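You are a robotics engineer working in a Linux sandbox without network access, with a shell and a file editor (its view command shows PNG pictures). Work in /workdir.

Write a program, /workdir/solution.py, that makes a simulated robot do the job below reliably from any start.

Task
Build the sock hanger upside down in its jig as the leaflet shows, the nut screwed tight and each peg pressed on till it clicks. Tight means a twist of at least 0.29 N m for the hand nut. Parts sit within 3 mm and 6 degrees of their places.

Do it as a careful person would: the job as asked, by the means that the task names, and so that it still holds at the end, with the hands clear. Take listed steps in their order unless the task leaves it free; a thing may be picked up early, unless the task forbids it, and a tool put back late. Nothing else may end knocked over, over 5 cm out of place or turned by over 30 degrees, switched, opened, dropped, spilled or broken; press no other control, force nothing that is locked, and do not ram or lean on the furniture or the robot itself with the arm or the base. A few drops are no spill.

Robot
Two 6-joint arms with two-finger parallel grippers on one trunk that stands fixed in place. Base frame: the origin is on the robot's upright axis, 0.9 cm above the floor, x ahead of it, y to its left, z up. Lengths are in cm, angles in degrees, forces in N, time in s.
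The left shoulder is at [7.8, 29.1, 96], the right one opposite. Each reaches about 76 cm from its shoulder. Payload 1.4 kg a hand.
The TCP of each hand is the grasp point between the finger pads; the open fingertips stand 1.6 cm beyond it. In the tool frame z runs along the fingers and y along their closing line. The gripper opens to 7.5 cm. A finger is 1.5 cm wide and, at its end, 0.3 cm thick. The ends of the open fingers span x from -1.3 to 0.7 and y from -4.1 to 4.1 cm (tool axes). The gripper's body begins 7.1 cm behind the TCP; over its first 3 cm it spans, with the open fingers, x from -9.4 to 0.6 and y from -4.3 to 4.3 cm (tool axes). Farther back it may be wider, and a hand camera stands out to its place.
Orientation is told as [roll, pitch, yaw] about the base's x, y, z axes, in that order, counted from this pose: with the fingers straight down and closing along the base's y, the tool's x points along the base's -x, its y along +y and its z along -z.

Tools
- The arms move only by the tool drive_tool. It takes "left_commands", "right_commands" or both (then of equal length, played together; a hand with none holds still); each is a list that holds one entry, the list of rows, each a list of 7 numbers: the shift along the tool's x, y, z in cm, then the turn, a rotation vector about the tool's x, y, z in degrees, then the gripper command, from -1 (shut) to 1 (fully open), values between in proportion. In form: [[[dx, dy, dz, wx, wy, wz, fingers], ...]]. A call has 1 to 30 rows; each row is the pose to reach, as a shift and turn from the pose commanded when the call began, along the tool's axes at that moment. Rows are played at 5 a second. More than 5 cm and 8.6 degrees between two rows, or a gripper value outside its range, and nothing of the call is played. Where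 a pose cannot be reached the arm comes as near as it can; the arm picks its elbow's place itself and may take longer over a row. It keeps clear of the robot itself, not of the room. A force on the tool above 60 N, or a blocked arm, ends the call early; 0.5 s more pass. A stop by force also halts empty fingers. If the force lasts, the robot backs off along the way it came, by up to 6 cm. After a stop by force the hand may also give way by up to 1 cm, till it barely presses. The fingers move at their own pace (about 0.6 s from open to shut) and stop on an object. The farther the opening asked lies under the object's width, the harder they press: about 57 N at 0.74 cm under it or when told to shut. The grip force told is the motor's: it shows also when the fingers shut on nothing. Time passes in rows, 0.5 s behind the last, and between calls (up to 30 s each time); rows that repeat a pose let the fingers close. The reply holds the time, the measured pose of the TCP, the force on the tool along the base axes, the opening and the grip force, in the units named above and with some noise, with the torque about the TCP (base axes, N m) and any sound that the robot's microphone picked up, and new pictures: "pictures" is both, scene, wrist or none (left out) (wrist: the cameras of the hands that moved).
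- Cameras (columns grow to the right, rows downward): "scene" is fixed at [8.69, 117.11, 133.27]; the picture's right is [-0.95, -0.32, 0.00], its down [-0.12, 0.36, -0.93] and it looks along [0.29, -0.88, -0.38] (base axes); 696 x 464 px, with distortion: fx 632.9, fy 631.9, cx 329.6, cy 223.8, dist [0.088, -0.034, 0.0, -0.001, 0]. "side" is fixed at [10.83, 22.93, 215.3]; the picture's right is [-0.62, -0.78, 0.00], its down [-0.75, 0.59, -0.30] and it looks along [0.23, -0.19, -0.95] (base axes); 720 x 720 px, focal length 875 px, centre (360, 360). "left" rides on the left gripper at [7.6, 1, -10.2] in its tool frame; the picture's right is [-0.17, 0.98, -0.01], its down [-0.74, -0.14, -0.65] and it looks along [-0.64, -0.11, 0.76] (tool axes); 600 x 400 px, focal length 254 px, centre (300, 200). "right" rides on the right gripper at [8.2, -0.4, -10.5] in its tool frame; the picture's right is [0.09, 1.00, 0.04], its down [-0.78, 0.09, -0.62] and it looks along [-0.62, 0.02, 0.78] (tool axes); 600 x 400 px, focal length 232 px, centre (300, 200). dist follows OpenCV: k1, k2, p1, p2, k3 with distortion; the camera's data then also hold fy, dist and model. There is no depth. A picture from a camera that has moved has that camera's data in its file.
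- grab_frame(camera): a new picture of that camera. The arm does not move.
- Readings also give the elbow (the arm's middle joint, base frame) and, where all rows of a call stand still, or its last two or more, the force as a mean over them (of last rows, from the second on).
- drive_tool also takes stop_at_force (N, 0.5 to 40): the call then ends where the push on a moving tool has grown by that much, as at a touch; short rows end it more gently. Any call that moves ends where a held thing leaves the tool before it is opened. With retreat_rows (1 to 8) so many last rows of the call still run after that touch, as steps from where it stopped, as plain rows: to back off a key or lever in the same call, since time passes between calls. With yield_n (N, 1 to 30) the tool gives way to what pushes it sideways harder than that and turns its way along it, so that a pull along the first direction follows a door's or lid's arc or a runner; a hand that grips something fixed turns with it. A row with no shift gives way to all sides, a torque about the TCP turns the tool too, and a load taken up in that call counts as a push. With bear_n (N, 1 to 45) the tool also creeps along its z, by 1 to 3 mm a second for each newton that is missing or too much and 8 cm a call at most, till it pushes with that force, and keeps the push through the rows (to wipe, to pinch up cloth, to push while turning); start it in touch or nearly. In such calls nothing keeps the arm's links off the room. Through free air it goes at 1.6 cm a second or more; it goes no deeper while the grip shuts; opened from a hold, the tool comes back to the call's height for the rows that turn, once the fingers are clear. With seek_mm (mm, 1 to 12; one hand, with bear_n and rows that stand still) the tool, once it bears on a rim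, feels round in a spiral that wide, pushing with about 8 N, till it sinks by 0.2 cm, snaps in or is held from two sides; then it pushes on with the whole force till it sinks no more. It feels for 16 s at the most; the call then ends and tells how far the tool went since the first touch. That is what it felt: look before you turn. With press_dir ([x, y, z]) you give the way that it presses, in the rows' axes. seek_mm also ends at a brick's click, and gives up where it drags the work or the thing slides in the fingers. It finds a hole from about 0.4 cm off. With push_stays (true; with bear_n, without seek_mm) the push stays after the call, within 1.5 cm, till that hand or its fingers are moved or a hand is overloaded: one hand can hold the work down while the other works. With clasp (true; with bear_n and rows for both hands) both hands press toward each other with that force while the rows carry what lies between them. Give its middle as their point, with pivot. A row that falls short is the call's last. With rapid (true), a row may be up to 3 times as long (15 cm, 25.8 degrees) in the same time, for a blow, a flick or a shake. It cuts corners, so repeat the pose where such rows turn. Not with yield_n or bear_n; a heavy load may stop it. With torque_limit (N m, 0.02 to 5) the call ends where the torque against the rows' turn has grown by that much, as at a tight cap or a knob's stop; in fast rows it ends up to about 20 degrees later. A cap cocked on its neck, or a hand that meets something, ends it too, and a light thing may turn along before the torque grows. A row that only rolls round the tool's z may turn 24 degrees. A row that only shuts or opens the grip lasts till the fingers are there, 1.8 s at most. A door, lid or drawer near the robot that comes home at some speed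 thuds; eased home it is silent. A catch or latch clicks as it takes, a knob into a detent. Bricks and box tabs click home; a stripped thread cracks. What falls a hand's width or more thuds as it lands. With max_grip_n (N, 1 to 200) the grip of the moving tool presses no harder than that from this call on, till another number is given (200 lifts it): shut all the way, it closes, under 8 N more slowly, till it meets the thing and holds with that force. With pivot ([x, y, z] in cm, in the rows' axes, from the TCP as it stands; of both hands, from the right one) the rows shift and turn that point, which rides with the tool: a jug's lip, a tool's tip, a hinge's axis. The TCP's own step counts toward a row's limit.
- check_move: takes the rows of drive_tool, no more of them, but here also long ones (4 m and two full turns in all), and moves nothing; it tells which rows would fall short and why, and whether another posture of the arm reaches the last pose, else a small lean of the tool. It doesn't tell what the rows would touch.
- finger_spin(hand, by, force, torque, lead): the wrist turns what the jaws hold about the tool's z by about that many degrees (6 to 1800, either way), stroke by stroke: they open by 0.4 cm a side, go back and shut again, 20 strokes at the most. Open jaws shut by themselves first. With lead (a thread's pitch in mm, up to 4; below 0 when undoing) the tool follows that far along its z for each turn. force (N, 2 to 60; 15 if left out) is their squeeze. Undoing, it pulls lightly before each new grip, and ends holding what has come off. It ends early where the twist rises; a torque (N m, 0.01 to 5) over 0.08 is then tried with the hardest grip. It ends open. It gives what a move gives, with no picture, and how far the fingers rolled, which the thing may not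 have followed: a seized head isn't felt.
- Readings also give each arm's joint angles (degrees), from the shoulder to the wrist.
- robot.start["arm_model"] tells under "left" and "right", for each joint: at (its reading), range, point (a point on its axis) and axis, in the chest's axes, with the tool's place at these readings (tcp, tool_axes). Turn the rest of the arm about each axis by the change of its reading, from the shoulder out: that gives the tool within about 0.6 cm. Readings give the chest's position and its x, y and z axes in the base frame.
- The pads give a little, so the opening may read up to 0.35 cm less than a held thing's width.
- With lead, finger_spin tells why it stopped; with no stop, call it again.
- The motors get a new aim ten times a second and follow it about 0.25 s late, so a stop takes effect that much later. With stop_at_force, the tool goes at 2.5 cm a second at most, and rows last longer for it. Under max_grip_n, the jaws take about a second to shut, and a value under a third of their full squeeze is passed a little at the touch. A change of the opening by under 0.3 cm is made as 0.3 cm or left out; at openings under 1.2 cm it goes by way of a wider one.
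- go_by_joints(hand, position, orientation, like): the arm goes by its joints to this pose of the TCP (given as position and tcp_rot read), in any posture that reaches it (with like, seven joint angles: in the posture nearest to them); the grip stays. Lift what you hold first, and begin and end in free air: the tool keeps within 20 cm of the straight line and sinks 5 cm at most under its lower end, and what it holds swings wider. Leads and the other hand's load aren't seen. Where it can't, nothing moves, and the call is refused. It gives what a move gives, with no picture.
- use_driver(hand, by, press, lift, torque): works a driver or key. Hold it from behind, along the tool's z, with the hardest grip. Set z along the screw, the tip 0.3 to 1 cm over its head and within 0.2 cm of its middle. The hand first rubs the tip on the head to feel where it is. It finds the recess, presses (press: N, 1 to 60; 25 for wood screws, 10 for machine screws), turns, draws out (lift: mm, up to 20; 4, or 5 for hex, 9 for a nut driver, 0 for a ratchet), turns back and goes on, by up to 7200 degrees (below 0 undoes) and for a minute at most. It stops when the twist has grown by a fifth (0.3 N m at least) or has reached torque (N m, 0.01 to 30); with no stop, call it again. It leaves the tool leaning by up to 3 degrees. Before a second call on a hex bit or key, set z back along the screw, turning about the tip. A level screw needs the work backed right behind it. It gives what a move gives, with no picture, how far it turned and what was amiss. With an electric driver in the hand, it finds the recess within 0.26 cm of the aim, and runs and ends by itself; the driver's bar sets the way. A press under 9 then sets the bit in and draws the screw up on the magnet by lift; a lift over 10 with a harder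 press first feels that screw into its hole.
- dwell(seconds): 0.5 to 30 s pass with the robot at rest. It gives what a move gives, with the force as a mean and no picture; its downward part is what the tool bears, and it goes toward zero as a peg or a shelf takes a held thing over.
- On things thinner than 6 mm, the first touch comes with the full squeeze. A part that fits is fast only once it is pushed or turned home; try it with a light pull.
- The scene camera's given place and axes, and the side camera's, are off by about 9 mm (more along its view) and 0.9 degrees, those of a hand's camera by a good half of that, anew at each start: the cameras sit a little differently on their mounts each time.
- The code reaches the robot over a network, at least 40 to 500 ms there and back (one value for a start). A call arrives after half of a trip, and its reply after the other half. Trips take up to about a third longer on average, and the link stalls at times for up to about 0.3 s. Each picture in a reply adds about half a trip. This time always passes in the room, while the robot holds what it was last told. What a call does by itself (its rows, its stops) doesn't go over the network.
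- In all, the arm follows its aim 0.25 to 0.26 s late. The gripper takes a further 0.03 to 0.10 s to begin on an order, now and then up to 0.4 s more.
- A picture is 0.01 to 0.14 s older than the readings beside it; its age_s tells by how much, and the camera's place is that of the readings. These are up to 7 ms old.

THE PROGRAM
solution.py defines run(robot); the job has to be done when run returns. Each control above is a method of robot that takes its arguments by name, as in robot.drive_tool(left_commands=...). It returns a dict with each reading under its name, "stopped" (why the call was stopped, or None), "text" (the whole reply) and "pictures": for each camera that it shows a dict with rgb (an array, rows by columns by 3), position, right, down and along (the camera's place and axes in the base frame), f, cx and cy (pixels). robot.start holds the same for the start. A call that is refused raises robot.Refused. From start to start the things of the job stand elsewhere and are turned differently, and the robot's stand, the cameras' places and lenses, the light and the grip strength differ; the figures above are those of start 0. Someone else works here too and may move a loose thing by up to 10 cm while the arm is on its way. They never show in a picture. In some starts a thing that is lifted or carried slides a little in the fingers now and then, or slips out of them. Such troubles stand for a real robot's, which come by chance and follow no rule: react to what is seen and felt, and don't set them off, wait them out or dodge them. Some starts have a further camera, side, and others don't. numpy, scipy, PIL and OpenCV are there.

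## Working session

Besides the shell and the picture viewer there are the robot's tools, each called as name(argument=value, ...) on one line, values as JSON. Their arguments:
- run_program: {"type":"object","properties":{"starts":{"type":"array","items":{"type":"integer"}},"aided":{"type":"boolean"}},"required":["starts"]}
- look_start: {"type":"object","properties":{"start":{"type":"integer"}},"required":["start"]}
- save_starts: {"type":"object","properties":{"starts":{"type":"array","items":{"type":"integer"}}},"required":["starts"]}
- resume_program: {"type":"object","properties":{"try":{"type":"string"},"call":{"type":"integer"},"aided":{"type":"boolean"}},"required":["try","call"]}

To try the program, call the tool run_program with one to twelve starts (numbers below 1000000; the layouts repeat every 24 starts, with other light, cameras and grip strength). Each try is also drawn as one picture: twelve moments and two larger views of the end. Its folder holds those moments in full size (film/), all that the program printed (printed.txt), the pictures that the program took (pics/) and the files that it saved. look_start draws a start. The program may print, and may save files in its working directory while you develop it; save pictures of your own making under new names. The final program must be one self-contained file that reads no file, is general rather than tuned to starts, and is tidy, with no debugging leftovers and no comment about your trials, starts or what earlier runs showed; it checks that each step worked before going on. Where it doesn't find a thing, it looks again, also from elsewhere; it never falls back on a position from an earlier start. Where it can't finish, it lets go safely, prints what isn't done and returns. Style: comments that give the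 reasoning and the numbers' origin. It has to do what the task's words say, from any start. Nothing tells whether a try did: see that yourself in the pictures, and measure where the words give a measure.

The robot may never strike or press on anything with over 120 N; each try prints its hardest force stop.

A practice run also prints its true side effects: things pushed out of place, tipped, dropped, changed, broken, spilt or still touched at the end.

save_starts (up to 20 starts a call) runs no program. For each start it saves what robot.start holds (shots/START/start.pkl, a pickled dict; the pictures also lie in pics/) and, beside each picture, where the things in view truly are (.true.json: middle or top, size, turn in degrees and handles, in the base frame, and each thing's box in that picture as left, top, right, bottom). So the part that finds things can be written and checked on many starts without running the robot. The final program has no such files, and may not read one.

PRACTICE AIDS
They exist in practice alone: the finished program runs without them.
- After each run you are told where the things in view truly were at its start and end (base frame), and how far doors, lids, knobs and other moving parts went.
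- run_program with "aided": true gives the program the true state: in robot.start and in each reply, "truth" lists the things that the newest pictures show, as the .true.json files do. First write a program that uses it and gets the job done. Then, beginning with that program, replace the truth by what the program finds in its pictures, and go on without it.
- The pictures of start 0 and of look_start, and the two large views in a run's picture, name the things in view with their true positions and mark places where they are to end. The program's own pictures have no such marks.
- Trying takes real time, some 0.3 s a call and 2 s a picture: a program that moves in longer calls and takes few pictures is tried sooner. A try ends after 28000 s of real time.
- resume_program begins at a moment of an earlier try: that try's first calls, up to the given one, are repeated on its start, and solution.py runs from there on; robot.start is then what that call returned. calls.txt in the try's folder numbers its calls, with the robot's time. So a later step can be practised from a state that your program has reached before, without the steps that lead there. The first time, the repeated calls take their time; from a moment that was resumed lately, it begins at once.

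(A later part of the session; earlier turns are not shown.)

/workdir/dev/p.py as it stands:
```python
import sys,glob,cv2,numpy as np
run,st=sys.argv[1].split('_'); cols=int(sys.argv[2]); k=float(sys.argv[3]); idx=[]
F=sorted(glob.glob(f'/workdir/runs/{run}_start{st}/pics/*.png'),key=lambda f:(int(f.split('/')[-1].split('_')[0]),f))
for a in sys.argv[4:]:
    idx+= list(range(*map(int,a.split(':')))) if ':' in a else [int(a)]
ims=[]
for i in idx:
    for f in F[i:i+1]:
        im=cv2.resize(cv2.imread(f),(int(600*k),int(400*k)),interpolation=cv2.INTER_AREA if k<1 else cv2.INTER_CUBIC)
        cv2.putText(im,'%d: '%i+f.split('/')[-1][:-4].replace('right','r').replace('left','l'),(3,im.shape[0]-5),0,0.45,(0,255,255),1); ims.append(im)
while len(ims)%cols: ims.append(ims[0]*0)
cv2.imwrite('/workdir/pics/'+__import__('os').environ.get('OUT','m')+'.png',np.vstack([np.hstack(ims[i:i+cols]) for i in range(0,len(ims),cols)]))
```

View /workdir/pics/m.png

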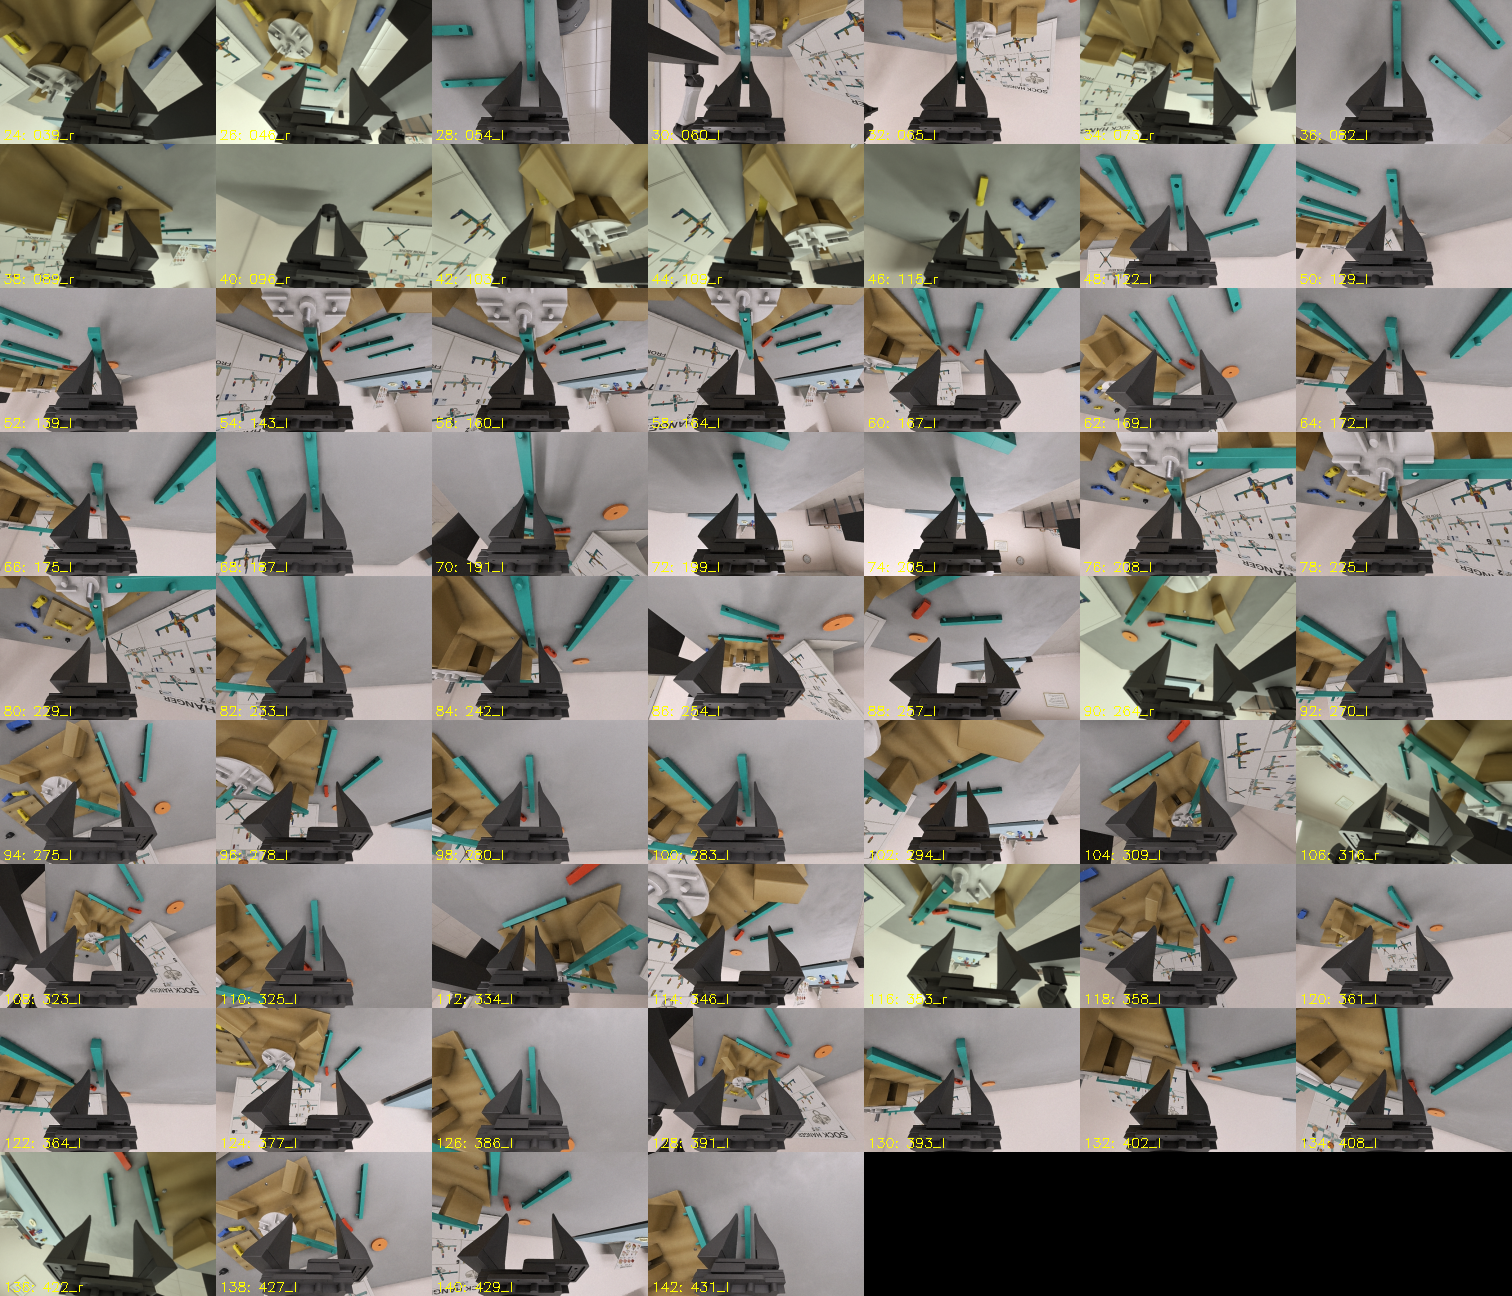

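```bash
cd /workdir && cat src/60_plan.py
```

```text
# ---------------------------------------------------------------------------
# Planning. The arms reach far only with the fingers leaning outward, and a
# lying peg has to end upright, so one grip often can't take a part to its
# seat. Then the part is laid on a free spot and gripped anew, by either hand.
# ---------------------------------------------------------------------------

PAD = np.array([(x, 0, z) for z in np.arange(-0.5, 1.6, 0.1) for x in np.arange(0.5, -0.7 + 0.845 * (z - 1.58), -0.1)])
PAD_LENGTH = 2.6  # of a finger, level, as far as it comes down beside a part
SPARE = 1.3  # the fingers open this much wider than a part
# A lying peg's level frame (x toward its jaws, z up) in its own, where x is the side that is up.
LYING = pose(axes=np.array([Z, -Y, X]).T)
ALL_ROUND = range(0, 360, 15)
# How the fingers may come down askew on a part: turned about the upright, and leaning sideways.
SKEWS = dict.fromkeys(PARTS, list(itertools.product(ALL_ROUND, [0]))) | {
    "arm": list(itertools.product(range(-40, 41, 20), [0])), "peg": list(itertools.product(range(-50, 51, 10), (-15, 0, 15)))}


class Grasp:
    """A tool pose in a part's frame, with the pads' patch between two heights centred on x.

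    The pads turn the part till their closing line has only those of the part's axes in it that square names.
    """

    def __init__(self, x, low, high, yaw, tilt, width, cost, final=True, square=(1, 1, 0), frame=np.eye(4)):
        axes = tool_axes(yaw, tilt)
        pad = PAD @ axes.T
        lift = low - pad[:, 2].min() + 0.08
        middle = pad[pad[:, 2] + lift < high].mean(0)
        self.pinch, self.from_pinch = frame @ pose(X * x), pose((-middle[0], -middle[1], lift), axes)
        self.tool = self.pinch @ self.from_pinch
        self.yaw, self.tilt, self.width, self.final, self.square = yaw, tilt, width, final, square
        self.cost, self.spot, self.widest = cost + 0.4 * ((tilt - 10) / 40)**2, (x, low), width + 0.3
        self.label = (x, low, yaw, tilt)  #DBG

    def askew(self, kind, yaw, lean):
        """For fingers that come down askew: the tool's pose, the part's width between them, and the added cost.

        A long part swings round as they shut. Of leaning fingers, the lower one is to stand on the floor.
        """
        span, cost = self.width, 0.0
        if kind in ("arm", "peg") and (yaw or lean):
            span = (span + PAD_LENGTH * math.sin(abs(yaw) * RAD)) / math.cos(yaw * RAD)
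            cost = (abs(yaw) / 12)**1.6 * (1 + (kind == "arm")) + abs(lean) / 4 if self.yaw % 180 == 0 else math.inf
        lift = max((span + SPARE + 0.6) / 2 * math.sin(abs(lean) * RAD) - 0.35, 0)
        return self.pinch @ pose(Z * lift, turn(Z * yaw) @ turn(X * lean)) @ self.from_pinch, span, cost


def grasps_for(kind):
    tilts = (-32, -24, -12, 0, 12, 24, 34, 44)
    if kind == "arm":
        body = [Grasp(x, 0.22, ARM_HEIGHT, yaw, tilt, 2 * ARM_HALF_WIDTH, cost + 0.3 * (yaw != 0), abs(x) < 3, Y)
                for x, cost in ((-2.4, 0), (0.6, 0.7), (-4.2, 1.5), (3.6, 1.5)) for yaw in (0, 180) for tilt in tilts]
        return body + [Grasp(ARM_STUDS["yellow"], ARM_HEIGHT + 0.15, ARM_HEIGHT + STUD_HEIGHT, yaw, tilt, 2 * STUD_RADIUS, 6, False)
                       for yaw in (-120, -90, -60, 60, 90, 120) for tilt in (20, 32, 44)]
    if kind == "peg":
        across = [Grasp(x, low, 0.6, yaw, tilt, 2 * PEG_RADIUS, cost, low < -0.3 and x > 2.5, frame=LYING)
                  for x, low, cost in ((2.85, -0.47, 0), (3.7, -0.42, 1.0), (0.8, -0.55, 2.0), (2.6, 0.15, 6.0))
                  for yaw in (0, 180) for tilt in tilts + (-38, 48)]
        for grasp in across:
            if grasp.spot[0] > 2:  # on the jaws: with a wider gap, a pin of the board would be between the fingers too
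                grasp.widest = 1.44
        return across + [Grasp(PEG_LENGTH / 2, -0.32, 0.4, yaw + off, tilt, PEG_LENGTH, 3 + abs(off) / 5, False, (1, 1, 1), LYING)
                         for yaw in (90, -90) for off in (0, -15, 15) for tilt in (-20, 0, 20, 34, 44)]
    radius, low, high = {"disc": (DISC_RADIUS, 0.2, DISC_HEIGHT), "nut": (NUT_RADIUS, 0.3, 1.3)}.get(kind, (PEG_RADIUS, 1.5, 4.2))
    return [Grasp(0, low, high, 0, tilt, 2 * radius, 0) for tilt in tilts]


GRASPS = {kind: grasps_for(kind) for kind in PARTS}
# Held by its end so, an arm stands out ahead on the camera's side, and hangs upright from a tool that leans far out.
STICK_GRASPS = [grasp for grasp in GRASPS["arm"] if not grasp.final and grasp.tilt < -20 and inverse(grasp.tool)[0, 3] > 0]


@functools.lru_cache
def approaches(kind):
    """The tool poses, widths and costs of Grasp.askew, as tables by skew and grasp."""
    table = [[grasp.askew(kind, *skew) for grasp in GRASPS[kind]] for skew in SKEWS[kind]]
    return [np.array([[entry[k] for entry in row] for row in table]) for k in range(3)]


def bearing(part):
    """The frame that a loose part's grasps refer to: its own, but a peg's roll is left out."""
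    if part.kind != "peg":
        return part.pose
    along = part.pose[:3, 2]
    level = unit(np.cross(along, Z))
    return pose(part.position, np.array([np.cross(level, along), level, along]).T)


# One carry: a hand grips a part and takes it to the tool pose end: on a seat, on the table if seat is None, and
# nowhere if end is None too. Of the cost of the part's whole way, risk is the share of this first grip.
Leg = collections.namedtuple("Leg", "cost risk hand part grasp skew end seat")


class Seat:
    """A part's place on the thing that carries it."""

    def __init__(self, base, frame):
        self.base, self.frame, self.part = base, frame, None
        self.fast = self.tried = False  # whether the part is home for good, and whether that has been tried

    def pose(self, scale):
        return self.base.pose @ pose(self.frame[:3, 3] * scale, self.frame[:3, :3])


class Planner:
    REGRIP = 4.0  # the cost of laying a part down on the way

    def __init__(self, place):
        self.place = place
        self.mistrust = collections.Counter()  # added costs of what has failed lately
        self.shunned = []  # places where a part did not come to rest on the table

    def free_table(self, things):
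        """A map, in centimetres with the robot in its middle, of the room to these things and the known ground's rim."""
        free = np.zeros((240, 240), np.uint8)
        cv2.fillConvexPoly(free, cv2.convexHull(np.int32(self.place.ground + 120.5)), 1)
        free = cv2.dilate(free, np.ones((3, 3), np.uint8))
        for x, y, _ in self.shunned:
            cv2.circle(free, (int(x + 120.5), int(y + 120.5)), 4, 0, cv2.FILLED)
        for thing in things:
            for corners in thing.shape.corners:
                cv2.fillConvexPoly(free, cv2.convexHull(np.int32(apply(thing.pose, corners * self.place.scale)[:, :2] + 120.5)), 0)
        return cv2.distanceTransform(free, cv2.DIST_L2, 5).T

    def spots(self, part, least=1.9):
        """Poses on the bare table that leave this much room, with their costs."""
        place = self.place
        free = self.free_table(thing for thing in place.things if thing is not part)
        rest = {"peg": turn(Y * 3) @ LYING[:3, :3].T}.get(part.kind, np.eye(3))
        grid = np.array(list(itertools.product(range(20, 70, 4), range(-68, 69, 4))))
        frames, costs = [], []
        for yaw in range(0, 360, 30):
            axes = turn(Z * yaw) @ rest
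            points = CLOUDS[part.kind] * place.scale @ axes.T
            origins = grid - points[:, :2].mean(0)
            cells = np.int32(origins[:, None] + points[:, :2] + 120.5)
            for origin, room in zip(origins, free[cells[..., 0], cells[..., 1]].min(1)):
                if room > least:
                    frames.append(pose((*origin, place.table - points[:, 2].min()), axes))
                    costs.append(4 / min(room, 7) + 10 * (room < 1.9))
        return frames, costs

    def cost_of(self, hand, tool, gaps, obstacles, load=None):
        """The cost of coming down on a pose from above with the first gap between the fingers, and of the others there."""
        worst = 0.0
        for rise, gap in [(0, gap) for gap in gaps] + [(1.5, gaps[0]), (3.5, gaps[0])]:
            links = hand.model.links_for(nudged(tool, Z * rise))
            if joint_room(hand.model.joints_for(links)) < 2:
                return math.inf
            worst = max(worst, self.place.cost_at(hand, links, min(gap, hand.OPEN), obstacles, load))
            if worst >= CLASH:
                return math.inf
        return worst

    def spot_for(self, hand):
        """A pose of the tool that lays the held part on the table: flat or nearly, or else with the fingers as in a usual grip."""
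        place, part = self.place, hand.held
        frames, spot_costs = self.spots(part, 0.9)
        if not place.heights(apply(hand.source, CLOUDS[part.kind] * place.scale), ("jig", "board", *PARTS)).any():
            frames, spot_costs = frames + [hand.source], spot_costs + [8]  # back to where it came from
        flat = inverse(part.frame)
        if part.kind == "peg":  # any side of it may be up
            flat = pose(axes=turn(-Z * heading(-flat[:3, 2]))) @ flat
        pitches = 0, -5, 5, -12, 12
        grips = [flat @ pose(axes=turn(Y * pitch)) for pitch in pitches] + [GRASPS[part.kind][4].tool]
        tools = place.grounded(hand, np.vstack([np.reshape(frames, (-1, 4, 4)) @ grip for grip in grips]))
        room = joint_room(hand.model.links_for(tools))
        costs = np.add.outer(np.abs([*pitches, 20]), spot_costs).ravel() + 6 / np.clip(room, 2, 25)
        costs += norm(tools[:, :3, 3] - part.position) / 40
        costs += 6 * ramp(norm((tools[:, :3, 3] - MOUNT[hand.side])[:, :2]), 45, 65)  # far out, it is hard to pick up again
        least, best = math.inf, None
        for index in np.argsort(costs):
            if costs[index] < least and room[index] > 2:
                total = costs[index] + self.cost_of(hand, nudged(tools[index], Z * 0.3), [hand.gap + SPARE], place.obstacles(hand))
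                if total < least:
                    least, best = total, tools[index]
        if best is None:
            raise Setback(f"there is no spot for the {part.kind}")
        return best

    def roofed(self, part, ghosts):
        """Whether a part would catch on the hanger if it were lifted straight up."""
        place = self.place
        above = place.cloud(part) * (1, 1, 0) + Z * place.hub.position[2]
        return any(thing.shape.distances(apply(inverse(thing.pose), above) / place.scale, 1).min() < 0.3
                   for thing in (*place.things, *ghosts) if thing.mounted)

    def plan(self, part, seats, relays, ghosts=(), direct=True, wielder=None):
        """The first leg of the cheapest way to one of the seats, or into the hand that is to wield it as a stick; or None.

        Costs start as reach alone; the costly check for room is made only for what lies on the best way so far.
        """
        place, kind = self.place, part.kind
        grasps, skews = GRASPS[kind], SKEWS[kind]
        grips = list(itertools.product(place.hands, grasps))
        lying = nudged(bearing(part), Z * max(place.table - place.cloud(part)[:, 2].min(), 0))  # whatever the estimate's error
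        goals = [(seat, seat.pose(place.scale) @ pose(axes=turn(Z * yaw))) for seat in seats for yaw in ((0,) if kind == "arm" else ALL_ROUND)]
        goals = goals or [(None, lying)]
        spots, spot_costs = self.spots(part) if relays else ([], [])
        # One row for each skew at the start, then for each goal, then for each spot; one column for each grip.
        starts, spans, tolls = approaches(kind)
        ends = np.array([frame for _, frame in goals] + spots)[:, None] @ np.array([grasp.tool for grasp in grasps])
        tools = np.concatenate([lying @ starts, ends])
        is_start, is_goal, is_spot = np.split(np.arange(len(tools)), (len(skews), len(skews) + len(goals)))
        links = np.concatenate([hand.model.links_for(tools) for hand in place.hands], 1)
        room = joint_room(links)
        costs = np.where(room < 2, np.inf, 6 / np.clip(room, 2, 25))
        costs += np.interp(np.abs(links[..., 4]), (45, 68, 78), (0, 1, 6))  # near 90 degrees the wrist is singular
        costs += 5 * ramp(np.abs(links[..., 5]), 108, 116)  # a part may sit some degrees askew in the fingers
        costs += [(grasp.cost + self.mistrust[hand, grasp.yaw, grasp.tilt]) / 2 for hand, grasp in grips]
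        costs[is_start] += [self.mistrust[grasp.spot] for _, grasp in grips]
        costs[is_start] += np.tile(tolls, 2) + 10 * self.roofed(part, ghosts)
        costs[is_goal] += [0 if grasp.final else np.inf for _, grasp in grips]
        costs[is_spot] += np.reshape(spot_costs, (-1, 1))
        unchecked, haste = np.ones(costs.shape, bool), 0.5
        if wielder:
            costs[is_goal] = [0 if hand is wielder and grasp in STICK_GRASPS else np.inf for hand, grasp in grips]
            unchecked[is_goal] = False
        for _ in range(2500):
            # The longer the search, the more it favours what it has checked already.
            way = self.cheapest(costs + unchecked * haste, is_start, is_goal, is_spot, direct)
            if way is None:
                return None
            fresh = [step for step in way if unchecked[step]]
            if not fresh:
                (start, grip), (end, _) = way[:2]
                hand, grasp = grips[grip]
                total = sum(costs[step] for step in way) + self.REGRIP * (len(way) / 2 - 1)
                seat = goals[end - len(skews)][0] if len(way) == 2 else None
                tool = None if wielder and len(way) == 2 else tools[end, grip % len(grasps)]
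                return Leg(total, costs[start, grip], hand, part, grasp, skews[start], tool, seat)
            for row, grip in fresh:
                hand, grasp = grips[grip]
                span = spans[row, grip % len(grasps)] if row in is_start else grasp.width
                obstacles = place.obstacles(hand, part) + ([] if row in is_goal else list(ghosts))
                steps = int((span + SPARE - grasp.width) / 1.2) * (row in is_start)  # so fine that no pin fits between
                gaps = np.linspace(span * place.scale + SPARE, grasp.width * place.scale, 2 + steps)
                costs[row, grip] += self.cost_of(hand, tools[row, grip % len(grasps)], gaps, obstacles)
                unchecked[row, grip] = False
                if costs[row, grip] == math.inf:
                    break
            else:
                haste += 0.05
        return None

    def sure_plan(self, part, seats, ghosts):
        """The plan for a part once the hanger stands; none if it lies so far out that a centimetre's error would foil it."""
        frame, legs = part.frame, []
        far = min(norm((part.position - mount)[:2]) for mount in MOUNT.values()) > 54
        for shift in (0, *circle(1, 0, sides=3)[:3 * far]):
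            part.frame = nudged(frame, shift)
            legs.append(all(legs) and self.plan(part, seats, True, ghosts))
        part.frame = frame
        return legs[0] if all(legs) else None

    def cheapest(self, costs, starts, goals, spots, direct):
        """The cheapest chain of (row, grip) pairs from a start to a goal, with up to three regrips."""
        grips = np.arange(costs.shape[1])
        first, last = starts[costs[starts].argmin(0)], goals[costs[goals].argmin(0)]
        to_go, stages, best, way = costs[last, grips], [], math.inf, None
        for regrips in range(4 if len(spots) else 1):
            if regrips:
                onward = costs[spots] + to_go
                via = costs[spots] + onward.min(1)[:, None] + self.REGRIP
                to_go = via.min(0)
                stages.insert(0, (via.argmin(0), onward.argmin(1)))
            totals = costs[first, grips] + to_go
            if totals.min() < best and (regrips or direct):
                best, grip = totals.min(), totals.argmin()
                way = [(first[grip], grip)]
                for spot_of, grip_of in stages:
                    spot = spot_of[grip]
                    way += [(spots[spot], grip), (spots[spot], grip_of[spot])]
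                    grip = grip_of[spot]
                way.append((last[grip], grip))
        return way
```

```bash
cd /workdir && python dev/p.py 066_100 4 0.63 59 63 64 65 66 67 68 81 82 83 84 85; sed -n 150,182p runs/066_start100/calls.txt | tr '\n' ';'
```

```text
150 331.6 s drive_tool;151 332.8 s drive_tool;152 334.1 s drive_tool;153 337.4 s drive_tool;154 339.0 s drive_tool;155 339.1 s grab_frame;156 340.3 s drive_tool;157 341.4 s drive_tool;158 342.8 s drive_tool;159 347.3 s drive_tool;160 349.6 s drive_tool;161 350.8 s drive_tool;162 351.6 s drive_tool;163 352.7 s drive_tool;164 354.1 s drive_tool;165 358.8 s drive_tool;166 362.1 s drive_tool;167 363.5 s drive_tool;168 363.6 s grab_frame;169 364.8 s drive_tool;170 366.0 s drive_tool;171 367.3 s drive_tool;172 372.6 s drive_tool;173 375.1 s drive_tool;174 376.4 s drive_tool;175 377.5 s drive_tool;176 378.6 s drive_tool;177 379.6 s drive_tool;178 380.6 s drive_tool;179 381.6 s drive_tool;180 382.5 s drive_tool;181 383.5 s drive_tool;182 384.5 s drive_tool;
```

View /workdir/pics/m.png

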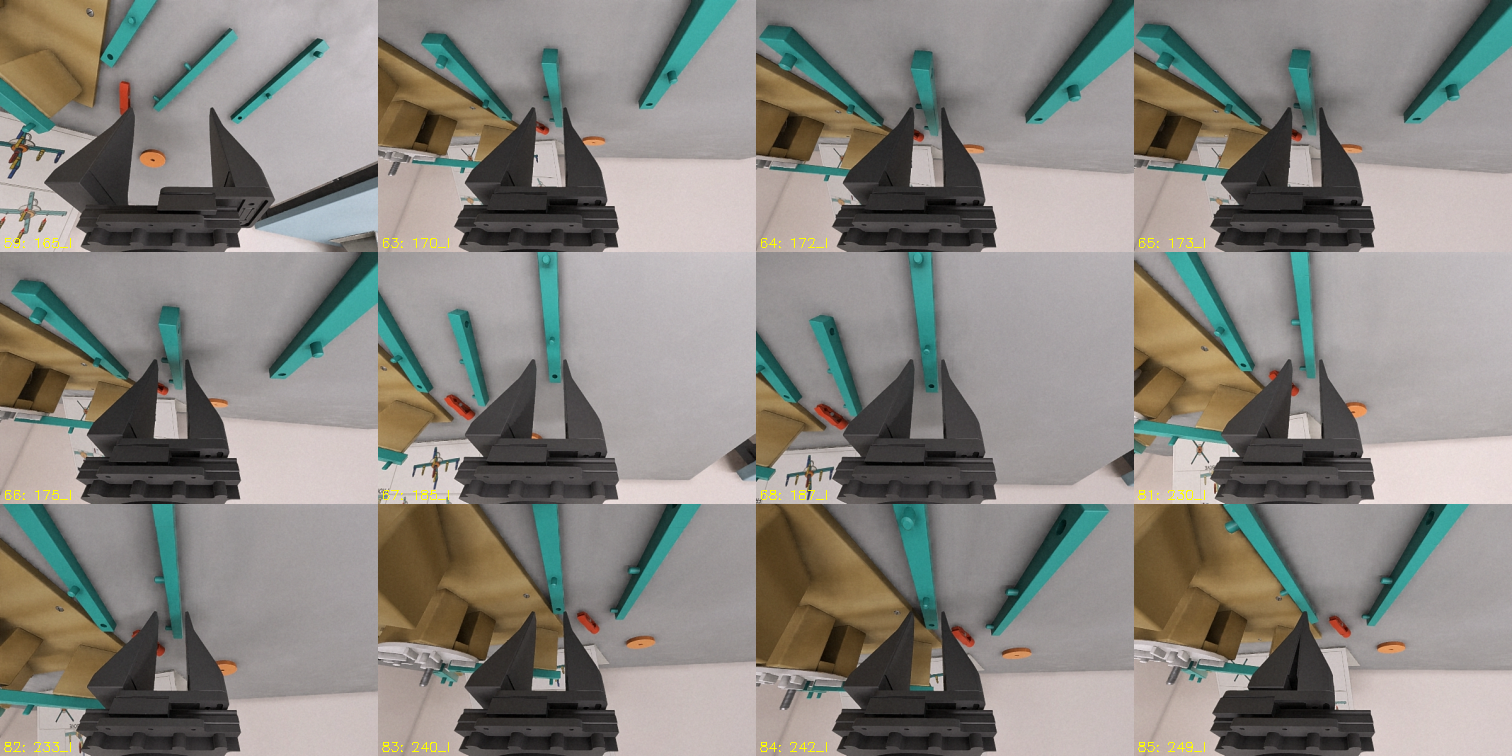

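```bash
cd /workdir && python dev/p.py 066_100 3 0.8 47 48 49 83 84 85; cat runs/066_start100/pics/122_left.json; echo; cat runs/066_start100/pics/242_left.json; ls runs/066_start100; ls runs/066_start100/pics | grep png | sed -n 44,56p | tr '\n' ' '; cat src/40_hand.py
```

```text
{"position": [29.74, 28.2, 84.73], "right": [0.1348, 0.9902, -0.0379], "down": [0.5911, -0.0497, 0.805], "along": [0.7952, -0.131, -0.592], "f": 230.4, "cx": 300.0, "cy": 200.0, "age_s": 0.108}
{"position": [29.04, 20.34, 82.23], "right": [0.2769, 0.9582, -0.0711], "down": [0.4049, -0.0493, 0.913], "along": [0.8714, -0.2816, -0.4017], "f": 230.4, "cx": 300.0, "cy": 200.0, "age_s": 0.125}calls.txt
film
film.png
pics
printed.txt
solution.py
106_right.png 109_right.png 110_right.png 115_right.png 120_left.png 122_left.png 125_left.png 129_left.png 132_left.png 139_left.png 142_left.png 143_left.png 149_left.png # ---------------------------------------------------------------------------
# A hand: its motion, its readings and the room that it takes up
# ---------------------------------------------------------------------------

class Setback(Exception):
    """A step did not work; the job looks again and tries anew."""


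class Mishap(Exception):
    """Something has gone wrong that the robot can't put right."""


def tool_reading(reply, side):
    axes = Rotation.from_euler("xyz", reply[side + "_tcp_rot"], degrees=True).as_matrix()
    return pose(reply[side + "_position"], axes @ DOWN)


def finger_points():
    """Points on the +y finger, each with the room it wants: little at the tip, which the camera guides."""
    out = []
    for z in (1.58, 1.15, 0.6, 0.0, -0.6, -1.3, -2.2, -3.1, -4.0, -5.3, -6.3):
        far = np.interp(z, (-5.3, -4.0, -1.06, 1.58), (-9.4, -5.6, -2.93, -0.7))
        inner, outer = (np.interp(z, (-5.0, -1.06, 1.58), ys) for ys in ((0.33, 0.07, 0.0), (2.4, 0.75, 0.28)))
        room = np.interp(z, (-5.3, 0.0, 1.58), (0.7, 0.3, 0.22))
        out += [(x, y, z, room) for x in np.linspace(far, 0.55, 3 if z > 1 else 5 if z > -1 else 8) for y in (inner, outer)]
    return np.array(out)


def body_points(camera):
    """The same for the gripper's body, its motor and plug, and the camera on its rod; round parts count as balls."""
    palm = [(x, y, z, 0.8) for x in np.linspace(-9.4, 0.6, 8) for y in np.linspace(-4.3, 4.3, 7) for z in (-7.1, -9.3)]
    motor = [(x, y, z, 1.0) for z in range(-20, -9, 2) for x, y, _ in circle(3.0, 0, -4.4, sides=10)]
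    plug = [(-9.4, y, z, 0.8) for y in (-1.5, 0, 1.5) for z in (-10.7, -12)]
    middle = camera[:3, 3] - camera[:3, 2]
    cube = [(*(middle + camera[:3, :3] @ corner), 1.2) for corner in itertools.product((-1.2, 0, 1.2), repeat=3)]
    rod = [(x, middle[1], middle[2], 1.8) for x in np.linspace(0, middle[0], 6)]
    return np.array(palm + motor + plug + cube + rod)


class Hand:
    OPEN = 7.5
    # Measured on the robot: a joint trails its command by about this much before friction lets it
    # move, downward and upward, and this is its stiffness in N cm per degree.
    LEAD = np.array([[-0.4, -1.8, -1.2, -1.4, -1.0, -0.95], [0.35, 1.35, 0.95, 1.2, 1.05, 0.9]])
    STIFFNESS = np.array([80, 80, 80, 10, 10, 10]) * 100 * RAD
    PULSE_GAIN = np.array([0.25, 0.5, 0.5, 0.38, 0.28, 0.38])  # the share of a one-row pulse, beyond the lead, that it follows
    PULSE_SCATTER = np.array([0.09, 0.25, 0.25, 0.14, 0.08, 0.1])
    FINGER_POINTS = finger_points()
    SWIVEL_MOTOR = np.vstack([circle(3.1, out, sides=12) for out in np.linspace(3, 8.5, 5)])  # along the fifth joint's axis

    def __init__(self, robot, side, estimator):
        self.robot, self.side, self.estimator = robot, side, estimator
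        view = robot.start["pictures"][side]
        u, _, v = np.linalg.svd(np.transpose([view["right"], view["down"], view["along"]]))
        self.model = estimator.add_arm(side, inverse(tool_reading(robot.start, side)) @ pose(view["position"], u @ v))
        self.gains = white_balance(view["rgb"])
        self.fingers = Thing("fingers", fingers_at(self.OPEN), "dark", pose(), self.model, False)
        self.palm = Thing("palm", PALM, "dark", pose(), self.model, False)
        self.body = body_points(self.model.bracket)
        self.park = np.array([60 if side == "left" else -60, -12, 14, 80, 0, 0.0])  # folded, out to its side
        self.berth = Thing("berth", PALM, "dark", chain(side, self.park)[0], scales=False)
        self.friction, self.opening = self.LEAD.copy(), self.OPEN
        self.held = self.source = None  # the part in its fingers, and where that lay
        self.strayed = self.heard_snap = False
        self.threshold = 1.2 * self.LEAD  # the pulse that just moves a joint
        self.read(robot.start)
        self.aim = self.model.joints.copy()

    @property
    def parked(self):
        return np.abs(self.model.links - self.park).max() < 8

    @property
    def load(self):
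        return self.held and (self.held, self.held.frame)

    @property
    def lead(self):
        return self.lead_at(self.model.joints)

    def lead_at(self, joints):
        """The shoulder's friction grows with its load, that is, with how far out the wrist stands."""
        reach = max(norm((chain(self.side, joints)[1][4] - MOUNT[self.side])[:2]), 22)
        return self.friction + np.outer((-0.042, 0.027), np.eye(6)[1]) * (reach - 40)

    def learn(self, moved, share):
        """Correct the leads by how far the joints trail that have just moved up (1) or down (-1), unless one is held back."""
        excess = (self.aim - self.model.joints - self.lead) * (moved == [[-1], [1]])
        if (excess * moved).max() < 1.0:
            self.friction = np.clip(self.friction + share * np.clip(excess, -0.7, 0.7), self.LEAD - 0.6, self.LEAD + 0.6)

    def read(self, reply):
        self.reply, self.gap = reply, reply[self.side + "_finger_gap"]
        self.heard_snap |= "snap" in reply["text"]
        self.estimator.arm_moved(self.model, solve_joints(self.side, tool_reading(reply, self.side)))
        self.fingers.shape = fingers_at(self.gap)
        log_call(self, reply)  #DBG

    def points(self, links, gap):
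        """The tool's pose at these joint angles, points on the hand and forearm, and the room each wants."""
        tool, pivots, axes = chain(self.side, links)
        finger = self.FINGER_POINTS + (0, gap / 2, 0, 0)
        local = np.vstack([finger, finger * (1, -1, 1, 1), self.body])
        forearm = (np.linspace(pivots[2], pivots[3], 5)[:, None] + 4 * np.vstack([np.eye(3), -np.eye(3)])).reshape(-1, 3)
        skin = np.vstack([forearm, pivots[4] + self.SWIVEL_MOTOR @ (axes[3], np.cross(axes[4], axes[3]), axes[4])])
        points = apply(self.model.mount, np.vstack([apply(tool, local[:, :3]), skin]))
        return self.model.mount @ tool, points, np.append(local[:, 3], np.full(len(skin), 1.5))

    def play(self, aims, opening=None, picture=False, pace=1.0, **options):
        """Command a series of motor angles, in rows short enough for the robot."""
        self.opening = self.opening if opening is None else min(opening, self.OPEN)
        steps = []
        for last, aim in zip([self.aim, *aims], aims):
            for count in itertools.count(1):
                between = np.linspace(last, aim, count + 1)
                tools = [chain(self.side, joints)[0] for joints in between]
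                moves = [inverse(a) @ b for a, b in zip(tools, tools[1:])]
                if all(norm(m[:3, 3]) < 4.7 * pace and np.trace(m) > 2 + 2 * math.cos(7.8 * pace * RAD) for m in moves):
                    break
            steps += zip(between[1:], tools[1:])
        while steps:
            start, rows = inverse(chain(self.side, self.aim)[0]), []
            while steps and len(rows) < 30 and (not rows or norm(rows[-1][3:6]) < 100):
                self.aim, tool = steps.pop(0)
                move = start @ tool
                rows.append([float(value) for value in (*move[:3, 3], *turn_of(move[:3, :3]), 2 * self.opening / self.OPEN - 1)])
            if picture and not steps:
                options["pictures"] = "wrist"
            self.read(self.robot.drive_tool(**{self.side + "_commands": [rows]}, **options))
            if self.reply["stopped"] or "out of reach" in self.reply["text"]:
                self.aim, self.strayed = self.model.joints.copy(), True
                raise Setback(f"the {self.side} arm stopped: {self.reply['stopped'] or 'out of reach'}")

    def resync(self):
        """After a stop the commanded pose is unknown; an absolute move to where the hand is makes it known."""
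        if self.strayed:
            self.aim, self.strayed = self.model.joints.copy(), False
            with contextlib.suppress(self.robot.Refused):
                self.read(self.robot.go_by_joints(hand=self.side, position=self.reply[self.side + "_position"],
                                                  orientation=self.reply[self.side + "_tcp_rot"]))

    def follow(self, path, share=1.0, free=True, **options):
        """Take the joints along a path of true angles, leading each by what its friction holds back."""
        before = last = self.model.joints
        lead, aims = self.aim - before, []
        for links in path:
            joints = self.model.joints_for(links)
            step = joints - last
            # A joint that is to rest gets half its lead, so that the motors' noise doesn't shift it.
            lead, former = np.where(np.abs(step) > 0.05, share * np.where(step < 0, *self.lead_at(joints)), lead / 2), lead
            if not aims or np.abs(lead - former).max() > 1.5:
                aims.append(last + 0.8 * lead)
            aims.append(joints + lead)
            last = joints
        aims = list(np.clip(aims, JOINT_MIN, JOINT_MAX))
        final = np.abs(aims[-1] - aims[-2]).max()
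        if final > 3:  # slow down at the end, or the arm would coast past
            aims.insert(-1, aims[-1] + (aims[-2] - aims[-1]) / final)
        self.play(aims, **options)
        went = self.model.joints - before
        log_lead(self, went, step)  #DBG
        if free:  # or else what the hand touches has held the joints back too
            self.learn(np.sign(step) * (np.minimum(went * np.sign(step), np.abs(step)) > 0.25), 0.15)

    def move(self, tool, **options):
        """Move the tool straight to a pose."""
        start = self.model.pose
        shift, spin = tool[:3, 3] - start[:3, 3], turn_of(tool[:3, :3] @ start[:3, :3].T)
        count = int(max(norm(shift) / 2.5, norm(spin) / 7)) + 1
        self.follow([self.model.links_for(nudged(start, shift * k / count, spin * k / count))
                     for k in range(1, count + 1)], **options)

    def settle(self, tool, within, tries=4):
        """Correct by the readings till the fingertips are where the pose puts them; height counts half."""
        weights = np.diag([1, 1, 0.5])
        for _ in range(tries):
            at = apply(self.model.pose, Z)
            miss = weights @ (apply(tool, Z) - at)
            if norm(miss) < within:
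                break
            if norm(miss) > 0.7:
                self.move(tool, share=0.9)
            else:
                self.pulse(self.small_step(weights @ jacobian(self.side, self.model.links, at)[:3], miss))

    def small_step(self, effects, miss):
        """A step of the joints that makes up for a miss. Each joint that moves adds scatter, so few are used."""
        options = []
        for used in map(list, itertools.chain(*(itertools.combinations(range(6), n + 1) for n in range(len(miss))))):
            wanted = np.zeros(6)
            wanted[used] = np.linalg.lstsq(np.vstack([effects[:, used], 0.02 * np.eye(len(used))]), np.pad(miss, (0, len(used))), rcond=None)[0]
            scatter = (self.PULSE_SCATTER * ramp(np.abs(wanted), 0.02, 0.06) + 0.3 * np.abs(wanted)) * norm(effects.T)
            options.append((norm(np.hstack([scatter, 2 * (miss - effects @ wanted), 0.05 * wanted])), wanted))
        wanted = min(options, key=lambda option: option[0])[1]
        return wanted / max(1, norm(wanted))

    def pulse(self, wanted):
        """Make small steps by a short pulse, which the joints follow only in part: that is finer than a steady command."""
        before, way = self.model.joints, ((wanted > 0).astype(int), np.arange(6))
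        share = ramp(np.abs(wanted), 0.02, 0.06)
        self.play([before + share * self.threshold[way] + wanted / self.PULSE_GAIN, before + wanted + self.lead.mean(0)])
        short = wanted - (self.model.joints - before)
        self.threshold[way] += share * np.clip(0.4 * short / self.PULSE_GAIN, -0.3, 0.3)
        self.threshold = self.LEAD * np.clip(self.threshold / self.LEAD, 0.6, 2.4)
        dbg('     pulse want', wanted, 'got', self.model.joints - before)  #DBG

    def jog(self, step):
        """Turn one joint a little; friction holds the others just where they are."""
        self.play([self.model.joints + step + np.select([step < 0, step > 0], self.lead, self.lead.mean(0))])

    def lift(self, at, rise):
        """Raise a point a little, by the shoulder alone."""
        self.jog(np.eye(6)[1] * rise / jacobian(self.side, self.model.links, at)[2, 1])
        self.learn(-np.eye(6)[1], 0.5)

    def line_up(self, point, target, within):
        """Bring a point of the tool to where the shoulder alone will let it down on the target."""
        for count in range(10):
            at = apply(self.model.pose, point)
            rates = jacobian(self.side, self.model.links, at)[:3]
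            landing = np.eye(3)[:2] - np.outer(rates[:2, 1] / rates[2, 1], Z)
            miss = landing @ (target - at)
            dbg('     line', -miss, 'air %.2f' % (at - target)[2])  #DBG
            wanted = self.small_step(landing @ rates, miss)
            air = (at - target)[2] + min(rates[2] @ wanted, 0)
            if air < 0.1:
                self.lift(at, 0.3 - air)
            elif norm(miss) > within + 0.003 * count:
                self.pulse(wanted)
            else:
                break

    def shaken(self, aim, strength):
        """Rows that shake the wrist about a command: that frees its friction, so a part can centre itself."""
        return [aim + strength * self.LEAD[1] * (0, 0, 0, pitch, swivel, pitch) for pitch, swivel in
                ((1, 0), (-1, 1), (1, -1), (-1, 1), (0, -1), (0, 0))]

    def land(self, point, target):
        """Let a point of the tool down by the shoulder, till it bears on the target or has dropped past it."""
        at = apply(self.model.pose, point)
        middle = self.model.joints + self.lead.mean(0)
        down = np.eye(6)[1] * (self.lead[1, 1] + ((target - at)[2] - 0.7) / jacobian(self.side, self.model.links, at)[2, 1])
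        # The wrist leans against the landing, but by less than would move it in the air.
        brace = np.clip(self.push_offset(at, -Z * 2), 0.6 * self.lead[0], 0.6 * self.lead[1]) * (0, 0, 0, 1, 1, 1)
        self.play([middle + 0.5 * down, middle + down, middle + down + brace])
        for _ in range(3):  # where friction has held the shoulder back, go on for as long as the point sinks
            height = apply(self.model.pose, point)[2]
            if height > target[2] + 0.12:
                self.play([self.aim + 0.45 * np.eye(6)[1]])
            if apply(self.model.pose, point)[2] > height - 0.05 and height < target[2] + 0.6:
                break

    def sink(self, point, force, depth, strength, rub=0):
        """Push a point of the tool straight down with a light force, shaking the wrist.

        With rub, it first rubs along the closing line with that force, and twists by as many degrees, while the push grows.
        """
        joints, tool, at = self.model.joints, self.model.pose, apply(self.model.pose, point)
        step = self.model.links_for(nudged(tool, -Z * depth)) - self.model.links
        lead = np.where(step < 0, *self.lead) * ramp(np.abs(step), 0, 0.2) * (0, 1, 1, 0.5, 0, 0)
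        down, across = step + lead + self.push_offset(at, -Z * force), self.push_offset(at, tool[:3, 1] * rub)
        twist = self.model.links_for(pose(at, turn(Z * rub)) @ pose(-at) @ tool) - self.model.links
        rubbing = [joints + down * (0.35 + 0.04 * row) + across * math.sin(1.3 * row) + twist * math.sin(0.8 * row) for row in range(16 * (rub > 0))]
        self.play(rubbing + [joints + down] + self.shaken(joints + down, strength), picture=True)

    def push_offset(self, point, force):
        """How far beyond their angles the joints must be commanded to press with a force at a point."""
        return jacobian(self.side, self.model.links, point)[:3].T @ force / RAD / self.STIFFNESS

    def strongest_push(self, point, force, leans):
        """The offsets that press down with a force, or None if the robot would count the arm as blocked.

        It does once a joint trails by 30 degrees or the tool by 40. A push that leans outward bends the soft wrist less.
        """
        outward, axes = unit((point - MOUNT[self.side]) * (1, 1, 0)), chain(self.side, self.model.links)[2]
        offsets = (self.push_offset(point, force * (outward * math.tan(lean * RAD) - Z)) for lean in leans)
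        return next((offset for offset in offsets if np.abs(offset).max() < 29 and norm(offset @ axes) < 40), None)

    def wring(self, path, limits):
        """Turn clockwise step by step, till the twist (N cm) passes that step's limit or the grip slips; gives the twists.

        Only the wrist's last joint is asked: the others' friction is far greater than the twist.
        """
        twists = np.full(len(path), np.nan)
        with contextlib.suppress(Setback):
            for step, links in enumerate(path):
                self.follow([links], free=not np.any(twists > 15))
                twists[step] = (self.STIFFNESS * (self.aim - self.model.joints - self.LEAD[1]))[5]
                dbg("     twist %.0f" % twists[step])  #DBG
                if twists[step] > limits[step]:
                    break
        self.relax()
        return twists

    def relax(self):
        """Command the joints to where they are, so that they push no more."""
        self.resync()
        with contextlib.suppress(Setback):
            self.play([self.model.joints + self.lead.mean(0)])
        self.resync()

    def rest(self):
        """A stop of the other arm sets this one's command to its readings too; so make it that already."""
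        self.resync()
        if np.abs(self.aim - self.model.joints).max() > 0.3:
            self.play([self.model.joints])

    def grip(self, opening, picture=False):
        self.play([self.aim] * 2, opening, picture)

    def picture(self):
        data = self.reply["pictures"].get(self.side) or self.robot.grab_frame(camera=self.side)["pictures"][self.side]
        picture = Picture(data, self.gains, self.model)
        picture.hidden = picture.mask([self.fingers, self.palm], 1.0, 3)
        return picture
```

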